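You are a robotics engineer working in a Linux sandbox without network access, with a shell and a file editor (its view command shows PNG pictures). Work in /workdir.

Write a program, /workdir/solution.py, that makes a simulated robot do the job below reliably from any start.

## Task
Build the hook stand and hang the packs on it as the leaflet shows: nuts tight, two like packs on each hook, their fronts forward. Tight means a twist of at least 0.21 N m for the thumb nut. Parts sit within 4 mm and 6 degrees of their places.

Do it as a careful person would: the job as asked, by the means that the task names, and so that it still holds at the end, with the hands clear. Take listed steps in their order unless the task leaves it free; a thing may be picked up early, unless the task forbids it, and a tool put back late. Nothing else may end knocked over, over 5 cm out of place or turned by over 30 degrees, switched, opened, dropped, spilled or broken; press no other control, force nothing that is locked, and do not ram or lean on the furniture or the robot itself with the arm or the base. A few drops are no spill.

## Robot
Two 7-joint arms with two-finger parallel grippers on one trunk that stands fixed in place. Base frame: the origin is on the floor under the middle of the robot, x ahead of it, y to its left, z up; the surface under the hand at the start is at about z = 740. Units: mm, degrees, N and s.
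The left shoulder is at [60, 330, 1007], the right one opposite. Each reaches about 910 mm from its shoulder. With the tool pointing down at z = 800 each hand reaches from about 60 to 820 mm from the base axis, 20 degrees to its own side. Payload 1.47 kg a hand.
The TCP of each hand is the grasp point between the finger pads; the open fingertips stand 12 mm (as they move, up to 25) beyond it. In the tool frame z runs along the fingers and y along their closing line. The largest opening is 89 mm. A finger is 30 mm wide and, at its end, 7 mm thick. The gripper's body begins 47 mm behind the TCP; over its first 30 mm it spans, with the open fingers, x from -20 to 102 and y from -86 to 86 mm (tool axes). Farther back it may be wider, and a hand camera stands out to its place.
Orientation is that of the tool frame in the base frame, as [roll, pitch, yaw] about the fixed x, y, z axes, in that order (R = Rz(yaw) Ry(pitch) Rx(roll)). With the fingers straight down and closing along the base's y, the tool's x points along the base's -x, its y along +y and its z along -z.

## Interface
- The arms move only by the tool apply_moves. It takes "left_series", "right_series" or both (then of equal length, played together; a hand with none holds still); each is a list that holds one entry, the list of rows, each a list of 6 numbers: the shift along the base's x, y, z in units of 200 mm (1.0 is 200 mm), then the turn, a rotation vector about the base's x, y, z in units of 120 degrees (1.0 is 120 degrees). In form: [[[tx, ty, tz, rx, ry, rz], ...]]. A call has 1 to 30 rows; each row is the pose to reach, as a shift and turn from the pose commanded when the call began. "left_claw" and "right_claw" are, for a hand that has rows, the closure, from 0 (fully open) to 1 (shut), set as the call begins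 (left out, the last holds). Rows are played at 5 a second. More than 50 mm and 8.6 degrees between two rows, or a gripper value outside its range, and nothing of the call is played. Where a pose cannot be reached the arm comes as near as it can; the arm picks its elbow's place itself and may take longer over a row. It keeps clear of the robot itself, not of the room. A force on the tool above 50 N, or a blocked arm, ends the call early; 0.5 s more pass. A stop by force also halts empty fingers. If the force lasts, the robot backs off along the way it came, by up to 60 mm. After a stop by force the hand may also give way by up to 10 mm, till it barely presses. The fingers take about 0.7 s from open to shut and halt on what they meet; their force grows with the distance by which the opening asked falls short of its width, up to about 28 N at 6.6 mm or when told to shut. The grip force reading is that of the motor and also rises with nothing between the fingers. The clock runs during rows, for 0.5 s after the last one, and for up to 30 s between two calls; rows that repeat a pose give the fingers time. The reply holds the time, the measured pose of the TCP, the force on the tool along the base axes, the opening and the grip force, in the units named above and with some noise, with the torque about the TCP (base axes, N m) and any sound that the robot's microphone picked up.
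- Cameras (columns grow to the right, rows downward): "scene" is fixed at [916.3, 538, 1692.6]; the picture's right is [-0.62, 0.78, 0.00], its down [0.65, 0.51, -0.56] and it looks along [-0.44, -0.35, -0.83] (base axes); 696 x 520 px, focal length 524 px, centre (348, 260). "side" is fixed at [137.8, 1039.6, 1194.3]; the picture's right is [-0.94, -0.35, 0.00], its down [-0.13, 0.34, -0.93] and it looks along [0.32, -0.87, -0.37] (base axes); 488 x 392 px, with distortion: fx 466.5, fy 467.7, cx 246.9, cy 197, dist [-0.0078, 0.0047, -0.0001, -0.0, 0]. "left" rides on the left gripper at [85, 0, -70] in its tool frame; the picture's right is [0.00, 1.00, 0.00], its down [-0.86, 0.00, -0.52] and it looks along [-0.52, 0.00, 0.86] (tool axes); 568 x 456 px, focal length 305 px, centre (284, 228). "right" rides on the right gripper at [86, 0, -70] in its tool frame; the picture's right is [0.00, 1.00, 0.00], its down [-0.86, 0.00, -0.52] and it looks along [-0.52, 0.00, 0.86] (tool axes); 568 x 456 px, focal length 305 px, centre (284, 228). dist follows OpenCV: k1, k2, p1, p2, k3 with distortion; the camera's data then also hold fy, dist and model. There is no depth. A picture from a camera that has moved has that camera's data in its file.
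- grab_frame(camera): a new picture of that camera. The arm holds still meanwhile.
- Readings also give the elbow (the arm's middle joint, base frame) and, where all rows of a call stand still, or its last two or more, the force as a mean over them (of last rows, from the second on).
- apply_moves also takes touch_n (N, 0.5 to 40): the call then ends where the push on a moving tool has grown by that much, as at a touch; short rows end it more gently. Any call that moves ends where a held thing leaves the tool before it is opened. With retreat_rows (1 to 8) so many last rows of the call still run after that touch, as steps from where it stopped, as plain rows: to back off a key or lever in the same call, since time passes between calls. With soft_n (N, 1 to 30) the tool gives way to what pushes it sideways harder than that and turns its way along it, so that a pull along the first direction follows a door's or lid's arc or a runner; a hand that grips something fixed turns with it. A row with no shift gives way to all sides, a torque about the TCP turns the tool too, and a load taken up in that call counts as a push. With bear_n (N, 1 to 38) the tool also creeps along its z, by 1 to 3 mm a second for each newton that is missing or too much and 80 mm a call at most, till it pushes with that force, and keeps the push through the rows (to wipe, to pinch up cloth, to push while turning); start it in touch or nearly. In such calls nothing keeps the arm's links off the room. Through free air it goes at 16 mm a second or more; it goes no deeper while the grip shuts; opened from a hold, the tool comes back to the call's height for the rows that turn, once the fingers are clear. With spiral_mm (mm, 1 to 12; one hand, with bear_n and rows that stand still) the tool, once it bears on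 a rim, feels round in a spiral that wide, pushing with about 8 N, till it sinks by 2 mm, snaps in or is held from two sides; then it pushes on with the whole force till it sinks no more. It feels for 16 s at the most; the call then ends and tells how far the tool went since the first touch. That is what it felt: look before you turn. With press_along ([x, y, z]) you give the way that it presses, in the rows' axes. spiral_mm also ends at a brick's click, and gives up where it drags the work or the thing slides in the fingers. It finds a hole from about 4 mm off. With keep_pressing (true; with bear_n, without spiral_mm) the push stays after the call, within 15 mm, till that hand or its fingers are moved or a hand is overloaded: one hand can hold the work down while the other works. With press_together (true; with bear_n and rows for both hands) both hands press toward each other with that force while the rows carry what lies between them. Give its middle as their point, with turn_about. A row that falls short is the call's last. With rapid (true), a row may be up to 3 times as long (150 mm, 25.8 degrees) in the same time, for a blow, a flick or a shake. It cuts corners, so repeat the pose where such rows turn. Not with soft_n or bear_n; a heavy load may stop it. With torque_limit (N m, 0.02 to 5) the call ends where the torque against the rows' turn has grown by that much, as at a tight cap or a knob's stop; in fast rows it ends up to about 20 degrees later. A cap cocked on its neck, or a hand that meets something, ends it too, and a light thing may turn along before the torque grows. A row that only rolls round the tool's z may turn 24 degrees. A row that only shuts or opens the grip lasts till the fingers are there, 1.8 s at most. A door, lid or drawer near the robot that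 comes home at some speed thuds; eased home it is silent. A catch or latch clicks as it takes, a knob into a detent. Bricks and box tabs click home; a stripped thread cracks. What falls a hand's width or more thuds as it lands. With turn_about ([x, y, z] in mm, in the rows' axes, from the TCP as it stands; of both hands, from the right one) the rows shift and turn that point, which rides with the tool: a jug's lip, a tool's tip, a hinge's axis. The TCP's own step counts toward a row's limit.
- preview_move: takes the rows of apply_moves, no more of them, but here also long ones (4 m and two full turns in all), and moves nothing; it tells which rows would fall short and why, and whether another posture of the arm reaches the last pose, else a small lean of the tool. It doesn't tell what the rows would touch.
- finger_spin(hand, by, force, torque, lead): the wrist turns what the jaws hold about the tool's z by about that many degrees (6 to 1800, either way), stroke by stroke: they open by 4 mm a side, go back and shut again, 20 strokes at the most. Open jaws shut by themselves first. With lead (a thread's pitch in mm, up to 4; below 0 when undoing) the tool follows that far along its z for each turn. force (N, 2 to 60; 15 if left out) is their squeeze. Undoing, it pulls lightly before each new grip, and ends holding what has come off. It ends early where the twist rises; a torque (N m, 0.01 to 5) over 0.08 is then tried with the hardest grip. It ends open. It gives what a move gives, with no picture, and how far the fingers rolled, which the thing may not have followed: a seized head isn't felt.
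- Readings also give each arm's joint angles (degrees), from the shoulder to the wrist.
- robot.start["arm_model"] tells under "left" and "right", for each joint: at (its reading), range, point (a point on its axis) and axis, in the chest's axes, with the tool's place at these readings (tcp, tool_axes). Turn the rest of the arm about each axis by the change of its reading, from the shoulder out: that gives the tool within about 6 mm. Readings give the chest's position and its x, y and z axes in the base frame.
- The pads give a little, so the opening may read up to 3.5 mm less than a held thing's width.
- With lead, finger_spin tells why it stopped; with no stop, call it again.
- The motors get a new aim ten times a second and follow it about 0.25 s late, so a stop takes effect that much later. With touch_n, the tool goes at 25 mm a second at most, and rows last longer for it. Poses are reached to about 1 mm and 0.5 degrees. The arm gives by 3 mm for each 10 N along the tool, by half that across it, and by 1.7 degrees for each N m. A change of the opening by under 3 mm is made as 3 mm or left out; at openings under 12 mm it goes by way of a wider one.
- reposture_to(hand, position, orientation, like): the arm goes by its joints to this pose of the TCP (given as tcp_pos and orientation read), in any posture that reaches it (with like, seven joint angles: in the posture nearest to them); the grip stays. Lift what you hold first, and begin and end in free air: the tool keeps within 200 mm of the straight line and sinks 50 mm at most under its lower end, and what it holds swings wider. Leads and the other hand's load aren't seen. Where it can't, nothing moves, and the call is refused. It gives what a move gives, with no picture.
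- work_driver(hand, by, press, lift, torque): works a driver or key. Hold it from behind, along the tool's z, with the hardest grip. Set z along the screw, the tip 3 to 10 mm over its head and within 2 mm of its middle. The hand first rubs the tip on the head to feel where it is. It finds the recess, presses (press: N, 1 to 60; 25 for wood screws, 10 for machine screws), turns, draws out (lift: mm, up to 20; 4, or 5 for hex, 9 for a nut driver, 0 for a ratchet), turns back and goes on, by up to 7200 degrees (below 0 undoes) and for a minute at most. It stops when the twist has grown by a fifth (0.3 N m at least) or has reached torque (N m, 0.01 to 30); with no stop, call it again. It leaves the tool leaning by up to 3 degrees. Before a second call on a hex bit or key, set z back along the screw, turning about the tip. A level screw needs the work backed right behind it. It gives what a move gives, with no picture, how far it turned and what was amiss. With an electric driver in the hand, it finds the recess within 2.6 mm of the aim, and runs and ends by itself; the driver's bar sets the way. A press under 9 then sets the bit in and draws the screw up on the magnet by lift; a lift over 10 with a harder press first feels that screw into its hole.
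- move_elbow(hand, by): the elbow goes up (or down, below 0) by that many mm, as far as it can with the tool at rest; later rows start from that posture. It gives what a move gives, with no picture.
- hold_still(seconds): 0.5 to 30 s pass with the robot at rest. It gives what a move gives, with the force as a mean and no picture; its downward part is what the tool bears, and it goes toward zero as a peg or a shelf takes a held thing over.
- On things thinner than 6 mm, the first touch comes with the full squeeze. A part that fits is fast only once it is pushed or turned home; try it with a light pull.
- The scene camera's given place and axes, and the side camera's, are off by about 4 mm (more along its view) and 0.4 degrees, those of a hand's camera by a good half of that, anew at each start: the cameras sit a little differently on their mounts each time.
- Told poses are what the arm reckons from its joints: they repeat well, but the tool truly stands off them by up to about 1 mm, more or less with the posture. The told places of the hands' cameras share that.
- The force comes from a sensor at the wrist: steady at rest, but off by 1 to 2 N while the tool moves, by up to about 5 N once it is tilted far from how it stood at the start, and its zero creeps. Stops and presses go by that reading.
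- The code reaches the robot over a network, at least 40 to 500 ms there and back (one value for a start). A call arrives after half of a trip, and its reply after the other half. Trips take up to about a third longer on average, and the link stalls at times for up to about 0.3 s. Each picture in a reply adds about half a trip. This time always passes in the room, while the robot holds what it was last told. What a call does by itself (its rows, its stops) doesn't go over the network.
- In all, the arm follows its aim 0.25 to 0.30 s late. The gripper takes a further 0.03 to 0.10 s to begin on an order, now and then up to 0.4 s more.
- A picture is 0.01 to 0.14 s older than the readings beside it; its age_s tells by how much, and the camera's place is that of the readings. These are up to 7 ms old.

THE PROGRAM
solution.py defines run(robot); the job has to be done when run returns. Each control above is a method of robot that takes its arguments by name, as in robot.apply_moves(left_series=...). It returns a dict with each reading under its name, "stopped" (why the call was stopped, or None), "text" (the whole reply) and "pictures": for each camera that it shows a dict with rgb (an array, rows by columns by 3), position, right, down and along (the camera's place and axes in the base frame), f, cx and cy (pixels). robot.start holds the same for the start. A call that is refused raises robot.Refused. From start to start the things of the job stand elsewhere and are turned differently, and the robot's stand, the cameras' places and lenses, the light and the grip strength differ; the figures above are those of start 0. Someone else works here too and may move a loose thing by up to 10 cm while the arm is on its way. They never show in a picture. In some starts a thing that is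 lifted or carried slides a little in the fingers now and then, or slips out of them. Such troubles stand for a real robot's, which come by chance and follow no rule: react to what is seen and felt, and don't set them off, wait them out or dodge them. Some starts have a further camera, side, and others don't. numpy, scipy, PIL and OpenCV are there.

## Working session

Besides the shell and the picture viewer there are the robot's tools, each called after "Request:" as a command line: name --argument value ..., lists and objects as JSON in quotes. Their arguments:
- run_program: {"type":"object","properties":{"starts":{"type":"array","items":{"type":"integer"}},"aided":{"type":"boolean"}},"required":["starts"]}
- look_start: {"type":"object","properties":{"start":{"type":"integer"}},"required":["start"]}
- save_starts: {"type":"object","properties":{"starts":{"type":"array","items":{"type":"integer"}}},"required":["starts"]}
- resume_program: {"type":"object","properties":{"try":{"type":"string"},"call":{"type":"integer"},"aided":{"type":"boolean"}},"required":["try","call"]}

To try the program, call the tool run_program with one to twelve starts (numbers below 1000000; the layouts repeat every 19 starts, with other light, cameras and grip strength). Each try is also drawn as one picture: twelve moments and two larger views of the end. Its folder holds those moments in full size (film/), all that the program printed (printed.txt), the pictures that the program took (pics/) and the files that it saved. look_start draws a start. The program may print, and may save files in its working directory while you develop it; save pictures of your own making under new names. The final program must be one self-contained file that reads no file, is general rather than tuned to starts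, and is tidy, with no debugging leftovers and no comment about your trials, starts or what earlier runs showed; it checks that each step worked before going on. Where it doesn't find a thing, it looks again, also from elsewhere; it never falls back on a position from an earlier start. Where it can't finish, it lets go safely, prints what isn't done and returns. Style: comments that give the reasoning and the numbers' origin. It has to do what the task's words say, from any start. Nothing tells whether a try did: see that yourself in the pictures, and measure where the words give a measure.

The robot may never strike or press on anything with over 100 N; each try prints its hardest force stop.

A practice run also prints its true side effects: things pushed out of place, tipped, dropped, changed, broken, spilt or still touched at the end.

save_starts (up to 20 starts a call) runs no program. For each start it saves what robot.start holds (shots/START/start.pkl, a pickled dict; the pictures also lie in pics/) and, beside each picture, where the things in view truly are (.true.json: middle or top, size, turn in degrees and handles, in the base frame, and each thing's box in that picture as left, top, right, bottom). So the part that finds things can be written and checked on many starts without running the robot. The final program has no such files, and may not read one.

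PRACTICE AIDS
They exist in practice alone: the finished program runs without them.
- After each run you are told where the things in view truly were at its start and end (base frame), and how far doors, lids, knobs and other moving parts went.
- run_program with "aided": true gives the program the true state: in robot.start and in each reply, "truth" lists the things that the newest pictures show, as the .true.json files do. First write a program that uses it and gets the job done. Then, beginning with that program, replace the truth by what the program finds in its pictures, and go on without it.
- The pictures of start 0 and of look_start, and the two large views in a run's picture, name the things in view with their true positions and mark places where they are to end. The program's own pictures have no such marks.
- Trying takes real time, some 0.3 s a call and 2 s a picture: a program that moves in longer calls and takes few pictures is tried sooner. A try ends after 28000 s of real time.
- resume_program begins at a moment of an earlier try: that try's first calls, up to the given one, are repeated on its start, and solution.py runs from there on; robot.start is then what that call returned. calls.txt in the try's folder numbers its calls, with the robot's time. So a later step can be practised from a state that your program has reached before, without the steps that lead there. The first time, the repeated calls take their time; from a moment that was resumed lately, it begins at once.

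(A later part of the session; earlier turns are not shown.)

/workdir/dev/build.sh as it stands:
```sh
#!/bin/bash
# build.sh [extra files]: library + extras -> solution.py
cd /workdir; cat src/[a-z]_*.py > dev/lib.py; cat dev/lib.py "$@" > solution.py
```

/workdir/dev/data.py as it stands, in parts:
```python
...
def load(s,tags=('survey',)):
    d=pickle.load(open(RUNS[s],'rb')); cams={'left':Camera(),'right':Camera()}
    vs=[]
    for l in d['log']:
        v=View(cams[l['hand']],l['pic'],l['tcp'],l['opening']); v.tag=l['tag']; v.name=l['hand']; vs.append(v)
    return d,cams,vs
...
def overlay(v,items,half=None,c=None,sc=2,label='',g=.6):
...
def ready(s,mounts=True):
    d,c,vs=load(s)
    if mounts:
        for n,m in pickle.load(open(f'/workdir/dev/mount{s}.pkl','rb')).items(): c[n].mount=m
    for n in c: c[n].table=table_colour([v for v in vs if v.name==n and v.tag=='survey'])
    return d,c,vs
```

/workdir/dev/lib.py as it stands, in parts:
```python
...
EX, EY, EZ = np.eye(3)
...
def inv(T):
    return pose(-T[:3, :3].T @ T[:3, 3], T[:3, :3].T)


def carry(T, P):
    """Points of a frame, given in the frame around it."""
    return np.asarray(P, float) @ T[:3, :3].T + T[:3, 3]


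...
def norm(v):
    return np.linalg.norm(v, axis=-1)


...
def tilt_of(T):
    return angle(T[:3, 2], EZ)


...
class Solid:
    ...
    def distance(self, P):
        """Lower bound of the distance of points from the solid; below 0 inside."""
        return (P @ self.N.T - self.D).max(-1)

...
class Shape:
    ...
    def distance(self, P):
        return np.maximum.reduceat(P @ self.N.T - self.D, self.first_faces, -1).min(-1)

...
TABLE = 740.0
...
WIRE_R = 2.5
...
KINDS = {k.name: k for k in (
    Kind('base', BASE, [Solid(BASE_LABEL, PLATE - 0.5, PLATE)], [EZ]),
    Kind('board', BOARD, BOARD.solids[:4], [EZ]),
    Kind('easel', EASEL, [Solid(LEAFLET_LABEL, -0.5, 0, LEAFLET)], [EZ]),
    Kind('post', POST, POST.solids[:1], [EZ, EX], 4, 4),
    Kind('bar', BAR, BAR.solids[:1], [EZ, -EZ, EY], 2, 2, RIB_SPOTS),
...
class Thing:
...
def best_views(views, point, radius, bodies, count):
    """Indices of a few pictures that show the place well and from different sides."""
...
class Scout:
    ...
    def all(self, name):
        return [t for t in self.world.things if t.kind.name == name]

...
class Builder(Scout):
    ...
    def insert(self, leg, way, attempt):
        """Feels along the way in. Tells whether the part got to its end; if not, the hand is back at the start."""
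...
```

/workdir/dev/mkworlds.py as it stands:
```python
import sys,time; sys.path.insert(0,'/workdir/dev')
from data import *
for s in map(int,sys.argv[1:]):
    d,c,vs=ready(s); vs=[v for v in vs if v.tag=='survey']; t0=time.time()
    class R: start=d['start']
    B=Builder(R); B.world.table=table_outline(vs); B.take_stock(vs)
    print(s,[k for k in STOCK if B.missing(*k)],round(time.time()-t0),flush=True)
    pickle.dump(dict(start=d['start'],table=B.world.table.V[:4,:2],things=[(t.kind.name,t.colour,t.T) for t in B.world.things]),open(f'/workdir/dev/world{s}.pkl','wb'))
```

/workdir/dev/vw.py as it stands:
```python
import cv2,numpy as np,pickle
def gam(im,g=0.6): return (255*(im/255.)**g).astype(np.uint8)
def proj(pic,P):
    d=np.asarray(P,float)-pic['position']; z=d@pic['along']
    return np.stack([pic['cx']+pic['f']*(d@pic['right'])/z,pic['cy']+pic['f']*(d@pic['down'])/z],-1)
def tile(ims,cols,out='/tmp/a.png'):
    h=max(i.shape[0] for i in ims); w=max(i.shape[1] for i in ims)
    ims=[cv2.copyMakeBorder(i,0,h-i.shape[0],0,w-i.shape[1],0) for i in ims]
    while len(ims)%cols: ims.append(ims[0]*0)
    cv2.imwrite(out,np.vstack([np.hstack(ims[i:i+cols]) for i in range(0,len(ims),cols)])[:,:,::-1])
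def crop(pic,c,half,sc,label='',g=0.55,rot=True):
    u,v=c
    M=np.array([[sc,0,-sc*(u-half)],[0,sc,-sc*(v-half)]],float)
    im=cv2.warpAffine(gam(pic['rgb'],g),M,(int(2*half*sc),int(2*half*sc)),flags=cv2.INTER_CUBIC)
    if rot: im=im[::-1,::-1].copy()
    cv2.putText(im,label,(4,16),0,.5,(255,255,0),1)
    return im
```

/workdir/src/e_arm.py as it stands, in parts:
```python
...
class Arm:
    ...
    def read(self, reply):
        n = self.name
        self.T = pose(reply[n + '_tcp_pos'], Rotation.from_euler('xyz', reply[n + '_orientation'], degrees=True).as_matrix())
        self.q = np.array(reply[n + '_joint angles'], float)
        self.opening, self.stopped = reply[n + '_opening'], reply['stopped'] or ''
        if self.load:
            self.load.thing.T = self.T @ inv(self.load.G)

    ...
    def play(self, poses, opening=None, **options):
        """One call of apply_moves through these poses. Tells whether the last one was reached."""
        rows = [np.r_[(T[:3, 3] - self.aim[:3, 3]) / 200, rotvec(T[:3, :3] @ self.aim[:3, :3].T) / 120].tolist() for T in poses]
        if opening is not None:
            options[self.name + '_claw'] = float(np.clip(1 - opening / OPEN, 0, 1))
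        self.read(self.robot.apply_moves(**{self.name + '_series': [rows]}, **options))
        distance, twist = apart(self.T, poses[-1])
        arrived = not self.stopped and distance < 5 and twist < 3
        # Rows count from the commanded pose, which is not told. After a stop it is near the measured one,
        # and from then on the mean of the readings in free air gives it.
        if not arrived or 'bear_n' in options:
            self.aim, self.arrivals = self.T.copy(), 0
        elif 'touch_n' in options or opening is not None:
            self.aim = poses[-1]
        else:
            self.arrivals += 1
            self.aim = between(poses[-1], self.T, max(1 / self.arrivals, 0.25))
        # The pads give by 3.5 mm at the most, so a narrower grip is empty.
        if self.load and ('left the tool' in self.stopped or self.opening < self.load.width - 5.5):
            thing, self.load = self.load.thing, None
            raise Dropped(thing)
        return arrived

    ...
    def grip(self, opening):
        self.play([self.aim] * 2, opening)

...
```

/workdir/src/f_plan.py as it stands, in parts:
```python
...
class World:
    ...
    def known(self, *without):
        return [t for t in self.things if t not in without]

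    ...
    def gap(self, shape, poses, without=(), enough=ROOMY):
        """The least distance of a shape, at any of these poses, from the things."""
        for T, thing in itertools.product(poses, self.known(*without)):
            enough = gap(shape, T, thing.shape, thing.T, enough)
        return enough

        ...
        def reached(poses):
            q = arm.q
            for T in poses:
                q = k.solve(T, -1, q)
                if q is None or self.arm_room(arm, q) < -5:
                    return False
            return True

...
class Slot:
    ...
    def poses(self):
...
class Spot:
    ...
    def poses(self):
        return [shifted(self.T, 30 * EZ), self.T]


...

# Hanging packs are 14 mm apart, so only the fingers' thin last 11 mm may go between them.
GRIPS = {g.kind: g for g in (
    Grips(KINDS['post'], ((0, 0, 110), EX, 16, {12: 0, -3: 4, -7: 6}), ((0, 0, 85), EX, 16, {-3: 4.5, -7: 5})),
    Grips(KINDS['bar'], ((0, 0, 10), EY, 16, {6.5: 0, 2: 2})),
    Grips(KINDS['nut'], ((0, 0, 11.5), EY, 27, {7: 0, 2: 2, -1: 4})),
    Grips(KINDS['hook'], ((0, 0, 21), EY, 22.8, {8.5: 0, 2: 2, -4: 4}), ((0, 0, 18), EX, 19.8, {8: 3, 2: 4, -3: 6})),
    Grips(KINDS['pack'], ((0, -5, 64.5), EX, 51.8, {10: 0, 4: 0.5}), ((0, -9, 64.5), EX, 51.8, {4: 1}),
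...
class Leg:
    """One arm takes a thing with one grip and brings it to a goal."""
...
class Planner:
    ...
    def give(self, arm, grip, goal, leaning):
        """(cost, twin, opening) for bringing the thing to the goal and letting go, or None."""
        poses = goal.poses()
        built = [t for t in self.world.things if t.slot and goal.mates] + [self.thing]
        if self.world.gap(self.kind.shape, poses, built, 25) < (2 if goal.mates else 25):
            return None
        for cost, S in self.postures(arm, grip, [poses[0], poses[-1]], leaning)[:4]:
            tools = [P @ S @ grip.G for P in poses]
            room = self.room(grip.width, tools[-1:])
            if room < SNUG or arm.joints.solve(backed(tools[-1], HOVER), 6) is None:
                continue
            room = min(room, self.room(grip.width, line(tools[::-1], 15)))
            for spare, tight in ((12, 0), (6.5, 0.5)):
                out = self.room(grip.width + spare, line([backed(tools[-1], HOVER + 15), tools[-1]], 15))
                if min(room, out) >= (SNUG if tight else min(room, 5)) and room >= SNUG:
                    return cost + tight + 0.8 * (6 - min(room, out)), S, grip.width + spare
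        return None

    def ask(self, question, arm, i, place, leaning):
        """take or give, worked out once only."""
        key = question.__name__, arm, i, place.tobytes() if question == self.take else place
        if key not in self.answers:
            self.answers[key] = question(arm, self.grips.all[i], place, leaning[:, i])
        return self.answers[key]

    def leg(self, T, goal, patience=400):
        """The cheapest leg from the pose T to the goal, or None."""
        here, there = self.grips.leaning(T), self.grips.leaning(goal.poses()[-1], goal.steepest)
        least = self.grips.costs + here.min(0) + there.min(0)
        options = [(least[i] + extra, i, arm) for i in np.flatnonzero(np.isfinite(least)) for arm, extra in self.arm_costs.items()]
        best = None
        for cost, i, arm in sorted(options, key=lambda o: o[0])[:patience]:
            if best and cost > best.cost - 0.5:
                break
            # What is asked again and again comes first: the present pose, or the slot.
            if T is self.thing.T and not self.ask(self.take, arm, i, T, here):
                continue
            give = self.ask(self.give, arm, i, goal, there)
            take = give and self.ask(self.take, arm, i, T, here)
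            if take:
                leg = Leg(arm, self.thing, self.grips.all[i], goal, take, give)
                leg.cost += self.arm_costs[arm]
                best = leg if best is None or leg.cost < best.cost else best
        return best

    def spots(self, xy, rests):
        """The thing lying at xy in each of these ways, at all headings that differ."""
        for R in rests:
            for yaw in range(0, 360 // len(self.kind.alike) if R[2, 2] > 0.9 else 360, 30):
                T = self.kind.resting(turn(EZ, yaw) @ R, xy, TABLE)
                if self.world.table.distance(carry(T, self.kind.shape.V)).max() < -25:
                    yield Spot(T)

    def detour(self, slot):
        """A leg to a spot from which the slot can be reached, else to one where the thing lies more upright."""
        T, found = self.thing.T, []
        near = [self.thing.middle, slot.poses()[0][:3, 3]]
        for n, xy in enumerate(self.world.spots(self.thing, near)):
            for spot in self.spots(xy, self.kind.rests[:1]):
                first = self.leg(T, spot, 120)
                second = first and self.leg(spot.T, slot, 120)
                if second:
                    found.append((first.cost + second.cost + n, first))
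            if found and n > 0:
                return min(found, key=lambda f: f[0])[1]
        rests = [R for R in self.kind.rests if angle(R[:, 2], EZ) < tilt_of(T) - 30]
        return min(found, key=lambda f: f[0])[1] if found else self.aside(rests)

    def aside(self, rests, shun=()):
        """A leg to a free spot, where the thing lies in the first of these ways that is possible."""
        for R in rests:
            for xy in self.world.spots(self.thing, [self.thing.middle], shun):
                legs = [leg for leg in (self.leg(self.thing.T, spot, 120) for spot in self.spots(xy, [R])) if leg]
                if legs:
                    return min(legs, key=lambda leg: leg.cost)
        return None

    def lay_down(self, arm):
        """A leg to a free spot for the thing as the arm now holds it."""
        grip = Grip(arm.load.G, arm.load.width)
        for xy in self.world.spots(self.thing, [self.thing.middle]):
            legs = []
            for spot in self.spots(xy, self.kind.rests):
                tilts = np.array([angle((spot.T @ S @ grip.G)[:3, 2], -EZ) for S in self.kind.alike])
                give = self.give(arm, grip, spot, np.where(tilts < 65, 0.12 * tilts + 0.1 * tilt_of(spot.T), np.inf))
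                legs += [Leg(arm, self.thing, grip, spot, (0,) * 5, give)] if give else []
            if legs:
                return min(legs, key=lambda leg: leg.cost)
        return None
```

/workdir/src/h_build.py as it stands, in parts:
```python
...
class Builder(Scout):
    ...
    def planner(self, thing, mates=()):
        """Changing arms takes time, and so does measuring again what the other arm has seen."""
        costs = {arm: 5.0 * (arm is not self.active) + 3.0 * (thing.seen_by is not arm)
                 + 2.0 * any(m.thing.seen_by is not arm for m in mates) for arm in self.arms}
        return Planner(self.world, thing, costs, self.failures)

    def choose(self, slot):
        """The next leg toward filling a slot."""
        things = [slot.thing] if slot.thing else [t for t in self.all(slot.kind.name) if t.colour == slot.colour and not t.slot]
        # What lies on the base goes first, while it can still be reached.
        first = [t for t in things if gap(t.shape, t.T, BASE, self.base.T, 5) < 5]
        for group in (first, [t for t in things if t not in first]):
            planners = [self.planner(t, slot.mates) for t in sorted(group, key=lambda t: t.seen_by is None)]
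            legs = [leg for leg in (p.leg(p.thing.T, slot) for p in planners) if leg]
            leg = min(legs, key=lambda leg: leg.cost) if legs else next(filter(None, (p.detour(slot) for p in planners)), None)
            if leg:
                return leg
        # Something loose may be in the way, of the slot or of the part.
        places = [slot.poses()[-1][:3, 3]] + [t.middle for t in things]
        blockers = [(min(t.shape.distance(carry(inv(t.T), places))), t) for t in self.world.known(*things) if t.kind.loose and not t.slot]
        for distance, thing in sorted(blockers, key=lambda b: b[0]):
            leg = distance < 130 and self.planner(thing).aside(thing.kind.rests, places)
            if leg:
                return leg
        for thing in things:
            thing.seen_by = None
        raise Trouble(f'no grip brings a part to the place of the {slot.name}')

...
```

```bash
cd /workdir && python3 - <<'E'
import sys; sys.path.insert(0,'dev')
from data import *
ims=[]
for s,p in ((8,(360,280,760)),(0,(288,383,770)),(4,(700,-26,760)),(6,(450,380,770))):
    d,c,vs=ready(s); w=pickle.load(open(f'dev/world{s}.pkl','rb')); th=[Thing(KINDS[n],c,T) for n,c,T in w['things']]
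    if s==6: print([(t['centre'],t['tilt']) for t in d['truth'] if 'saddle' in t['name']]); p=[t['centre'] for t in d['truth'] if 'saddle' in t['name'] and (t['tilt'] or t['centre'][2]>766)][0]
    i=best_views(vs,np.array(p,float),50,[],2)
    for k in i: ims.append(overlay(vs[k],[(t.shape,t.T) for t in th if t.colour in('dark','wood')],half=110,c=p,sc=1.4,label=str(s)))
tile(ims,4)
E
cat /tmp/w2.txt
```

```text
[([632.0, 128.0, 756.0], 0), ([300.0, 332.0, 764.0], 0), ([384.0, 200.0, 772.0], 2), ([269.0, 182.0, 756.0], 0)]
16 [] 46
```

View /tmp/a.png

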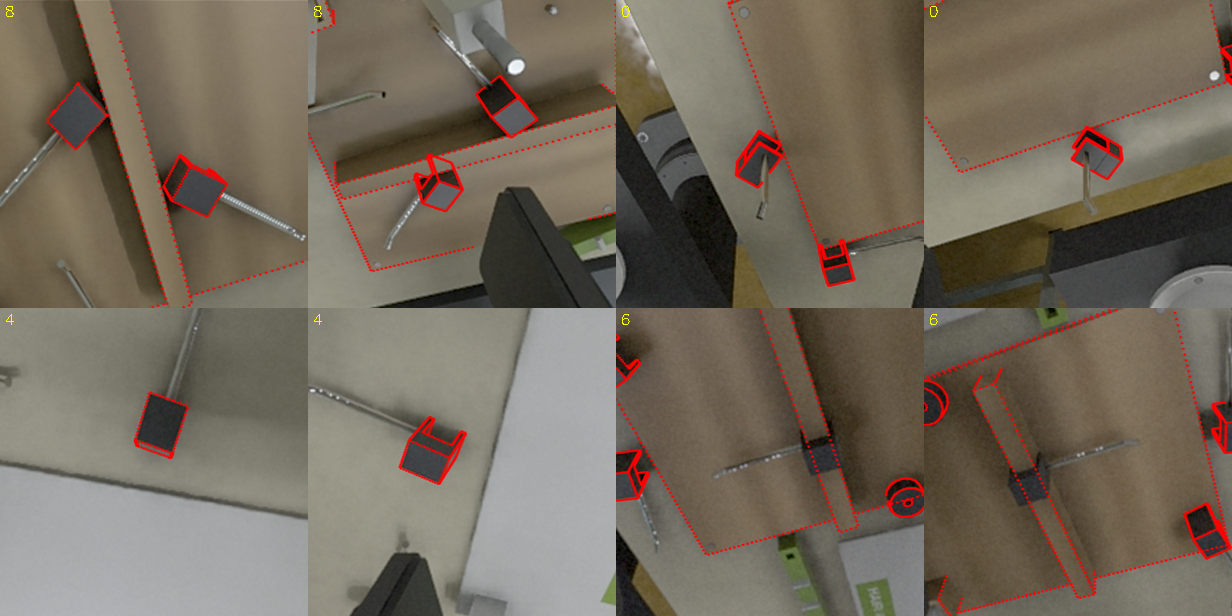

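```bash
cd /workdir && python3 - <<'E'
p='/workdir/src/f_plan.py'; s=open(p).read()
s=s.replace("""((0, 0, 18), EX, 19.8, {8: 3, 2: 4, -3: 6})),""","""((0, 0, 18), EX, 19.8, {8: 3, 2: 4, -3: 6}),
          *[((0, y, 7.4), axis, 2 * WIRE_R, {4.5: 8, -3.5: 10}) for y in (-36, -56) for axis in (EX, EZ)]),""")
s=s.replace("""# Hanging packs are 14 mm apart, so only the fingers' thin last 11 mm may go between them.
""","""# Hanging packs are 14 mm apart, so only the fingers' thin last 11 mm may go between them.
# A hook whose saddle is hemmed in is moved by its wire first.
""")
s=s.replace("""        if self.world.gap(self.kind.shape, poses, built, 25) < (2 if goal.mates else 25):
            return None
""","""        if (goal.mates and grip.width < 10) or self.world.gap(self.kind.shape, poses, built, 25) < (2 if goal.mates else 25):
            return None
""")
a=s.index("    def leg(self, T, goal, patience=400):"); b=s.index("    def spots(self, xy, rests):")
s=s[:a]+'''    def leg(self, T, goal):
        """The cheapest leg from the pose T to the goal, or None."""
        here, there = self.grips.leaning(T), self.grips.leaning(goal.poses()[-1], goal.steepest)
        least = self.grips.costs + here.min(0) + there.min(0)
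        options = [(least[i] + extra, i, arm) for i in np.flatnonzero(np.isfinite(least)) for arm, extra in self.arm_costs.items()]
        best, patience = None, np.inf if T is self.thing.T and goal.mates else 30
        for cost, i, arm in sorted(options, key=lambda o: o[0]):
            if patience <= 0 or (best and cost > best.cost - 1):
                break
            # What will be asked again comes first: the present pose, or else the slot.
            questions = [(self.take, arm, i, T, here), (self.give, arm, i, goal, there)]
            if self.ask(*questions[T is not self.thing.T and bool(goal.mates)]):
                patience -= self.nearby(arm, goal.poses()[-1]) and self.nearby(arm, T)
                if all(self.ask(*q) for q in questions):
                    leg = Leg(arm, self.thing, self.grips.all[i], goal, *(self.ask(*q) for q in questions))
                    leg.cost += self.arm_costs[arm]
                    best = leg if best is None or leg.cost < best.cost else best
        return best

    @staticmethod
    def nearby(arm, T):
        return norm((T[:3, 3] - arm.joints.shoulder)[:2]) < 720 and arm.side * T[1, 3] > -280

'''+s[b:]
a=s.index("    def detour(self, slot):"); b=s.index("    def lay_down(self, arm):")
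s=s[:a]+'''    def detour(self, slot):
        """A leg to a spot from which the slot can be reached."""
        found = []
        for n, xy in enumerate(self.world.spots(self.thing, [self.thing.middle, slot.poses()[0][:3, 3]])):
            for spot in self.spots(xy, self.kind.rests[:1]):
                first = self.leg(self.thing.T, spot)
                second = first and self.leg(spot.T, slot)
                if second:
                    found.append((first.cost + second.cost + n, first))
            if found and n > 0:
                break
        return min(found, key=lambda f: f[0])[1] if found else None

    def righting(self):
        """A leg to a spot where the thing stands upright, or from which it can be stood up."""
        for xy in itertools.islice(self.world.spots(self.thing, [self.thing.middle, (480, 0, TABLE)]), 6):
            upright = list(self.spots(xy, self.kind.rests[:1]))
            for spots in (upright, self.spots(xy, self.kind.rests[1:])):
                for leg in sorted(filter(None, (self.leg(self.thing.T, spot) for spot in spots)), key=lambda leg: leg.cost)[:8]:
                    if spots is upright or any(self.leg(leg.goal.T, spot) for spot in upright):
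                        return leg
        return None

    def aside(self, shun):
        """A leg to a free spot away from these points, where the thing stands upright if it can."""
        for R in self.kind.rests:
            for xy in itertools.islice(self.world.spots(self.thing, [self.thing.middle], shun), 6):
                legs = list(filter(None, (self.leg(self.thing.T, spot) for spot in self.spots(xy, [R]))))
                if legs:
                    return min(legs, key=lambda leg: leg.cost)
        return None

    def first_leg(self, slot):
        """The next leg toward the slot, if the thing can be taken and the slot be reached at all."""
        for question, place, T in ((self.give, slot, slot.poses()[-1]), (self.take, self.thing.T, self.thing.T)):
            leaning = self.grips.leaning(T, slot.steepest if place is slot else 60)
            order = [i for i in np.argsort(leaning.min(0) + self.grips.costs) if np.isfinite(leaning[:, i].min())]
            if not any(self.ask(question, arm, i, place, leaning) for i in order for arm in self.arm_costs):
                return None
        return self.leg(self.thing.T, slot) or self.detour(slot) or (self.righting() if tilt_of(self.thing.T) > 20 else None)

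'''+s[b:]
open(p,'w').write(s)

p='/workdir/src/h_build.py'; s=open(p).read()
a=s.index("            leg = min(legs, key=lambda leg: leg.cost) if legs else next"); b=s.index("        for thing in things:\n            thing.seen_by = None")
s=s[:a]+'''            leg = min(legs, key=lambda leg: leg.cost) if legs else next(filter(None, (p.first_leg(slot) for p in planners)), None)
            if leg:
                return leg
        # Something loose may be in the way, of the slot or of the part.
        for thing in things:
            places = [slot.poses()[-1][:3, 3], thing.middle]
            near = [(t.shape.distance(carry(inv(t.T), places)).min(), t) for t in self.world.known(thing) if t.kind.loose and not t.slot]
            for blocker in [t for distance, t in sorted(near, key=lambda n: n[0]) if distance < 130]:
                self.world.things.remove(blocker)
                helps = self.planner(thing).first_leg(slot)
                self.world.things.append(blocker)
                leg = helps and self.planner(blocker).aside(places)
                if leg:
                    return leg
'''+s[b:]
open(p,'w').write(s)
p='/workdir/src/e_arm.py'; s=open(p).read()
s=s.replace("self.opening < self.load.width - 5.5)","self.opening < max(self.load.width - 5.5, 0.6))")
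open(p,'w').write(s)
E
dev/build.sh; cat /tmp/w2.txt; python3 dev/mkworlds.py 6 > /tmp/w1.txt &  python3 dev/t_plan.py 9 12 13 14 18 16 17 > /tmp/p2.txt & sleep 50; python3 dev/t_plan.py 0 1 2 3 4 6 8 > /tmp/p1.txt ; wait; cat /tmp/w1.txt /tmp/p1.txt /tmp/p2.txt
```

```text
16 [] 46
17 [] 37
6 [] 46
0 Lo5 Lo3 Lb5 Ln5 Ln6 Lh5 Lh5 Lh8[8/8] Lh>spot13[8/8](2s) Rh>spot35[37/52] Rh5 Rp8 FAIL:back yellow pack(36s)
1 Lo5 Lo9[15/15] Lb5 Ln6 Rn16 Lh11(4s) Lh6(3s) Lh10(3s) Lh>spot14(9s) Lh7[15/15] Rp14[7/8] Rp31[60/60](12s) Rp31[60/60](11s) Rp31[60/60](6s) Rp4 Rp>spot4(7s) Rp26[60/60](7s) Rp31[60/60](3s) Rp>spot4(6s) Rp26[60/60](4s)
2 Lo5 Lo10[22/22] Lb5 Ln6 Ln>spot6(2s) Rn12 Rh7 Rh10 Lh13 Lh12[15/15] Rp11 Rp29[60/60](7s) Rp32[60/60](7s) Rp31[60/60](9s) Rp4 Rp>spot3(8s) Rp26[60/60](4s) Rp>spot3(5s) Rp26[60/60](4s) Rp32[60/60](3s)
3 Lo5 Lo3 Lb5 Ln6 Ln11 Lh5 Lh5 Lh6 Lh6 Rp14 FAIL:back yellow pack(18s)
4 Lo5 Lo14[30/30] Lb9[7/8] Ln6 Ln>spot9[8/8] Rn12 Lh11(2s) Lh10[7/8](4s) Lh>spot6(7s) Lh8[15/15](2s) Rh>spot30[15/15](2s) Rh4 Rp9[8/8] Rp>spot5(13s) Rp28[60/60](12s) Rp31[60/60](8s) Rp34[60/60](6s) Rp4 Rp>spot3(10s) Rp26[60/60](8s) Rp>spot4(6s) Rp26[60/60](4s) Rp>spot6[7/8](7s) Rp26[60/60](5s)
6 Lo5 Lo6[8/8] Lb5 Ln6 Rn16 Rh8[2/0] Rh6 Lh14[8/8] Lh7[8/8] Lp8 FAIL:back yellow pack(20s)
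8 Lo5 Lo3 Lb5 Ln6 Ln4 Lh5(3s) Lh6[9/0](3s) Lh>spot15[7/8](5s) Lh3(3s) Lh>spot13(4s) Lh2 Rp14 FAIL:back yellow pack(18s)
9 Lo7 Lo3 Lb5 Ln>spot22[30/30](5s) Rn13 Ln>spot33[53/38] Ln2 Lh6(2s) Lh6 Lh6 Lh10 Rp13(2s) FAIL:back yellow pack(20s)
12 Lo22[45/45](3s) Lo3 Lb11[15/15] Ln>spot4 Rn12 Ln9 Rh13[2/0](6s) Rh8[7/8](2s) Rh12[14/15] Lh15 FAIL:back pink pack(12s)
13 Lo5 Lo14[30/30] Lb9[8/8] Ln6 Ln>spot29[53/38] Rn12 Lh10 Lh8 Lh14[15/15] Lh>spot27[38/53] Rh12 Rp8 Lp>spot40[60/60](8s) Rp36[60/60](9s) Rp>spot6(10s) Rp30[60/60](11s) Rp>spot4(17s) Rp26[60/60](15s) Rp4 Rp>spot7(6s) Rp26[60/60](5s) Rp29[60/60](5s) Rp29[60/60](14s)
14 Lo5 Lo3 Lb5 Ln6 Ln5 Lh6 Lh6 Lh9 Rh>spot32[45/45] Rh9[15/15] Rp8 FAIL:back yellow pack(31s)
18 Lo11[22/22] Lo3 Lb6[2/0] Rn14 Ln9 Lh9[15/15](2s) Lh5 Lh5 Lh7 Rp13 FAIL:back yellow pack(20s)
16 Lo5 Lo9[15/15] Lb5 Ln6 Rn12 Lh10 Lh5[1/0] Lh6 Lh>spot13(3s) Lh6[8/8] Rp14[7/8] Rp>spot5(10s) Rp28[60/60](9s) Rp31[60/60](6s) Rp>spot5(8s) Rp28[60/60](5s) Rp5 Rp29[60/60](3s) Rp>spot3(6s) Rp26[60/60](3s) Rp>spot4(6s) Rp26[60/60](4s)
17 Lo5 Lo4 Lb5 Ln6 Ln>spot5[2/0] Rn12 Rh8 Lh13 Lh7[7/7] Lh>spot13(4s) Lh2 Lp10 Rp36[60/60](12s) Rp35[60/60](6s) Rp>spot7[8/8](6s) Rp32[60/60](6s) Rp5 Rp29[60/60](7s) Rp>spot6[8/8](6s) Rp26[60/60](2s) Rp>spot3(5s) Rp26[60/60](4s)
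```

```bash
cd /workdir && ls && wc -l src/*
```

```text
dev
mont.py
pics
runs
shots
solution.py
src
start0
  216 src/a_geom.py
  173 src/b_parts.py
  163 src/c_fit.py
  296 src/d_find.py
  200 src/e_arm.py
  411 src/f_plan.py
  249 src/g_scout.py
  273 src/h_build.py
 1981 total
```

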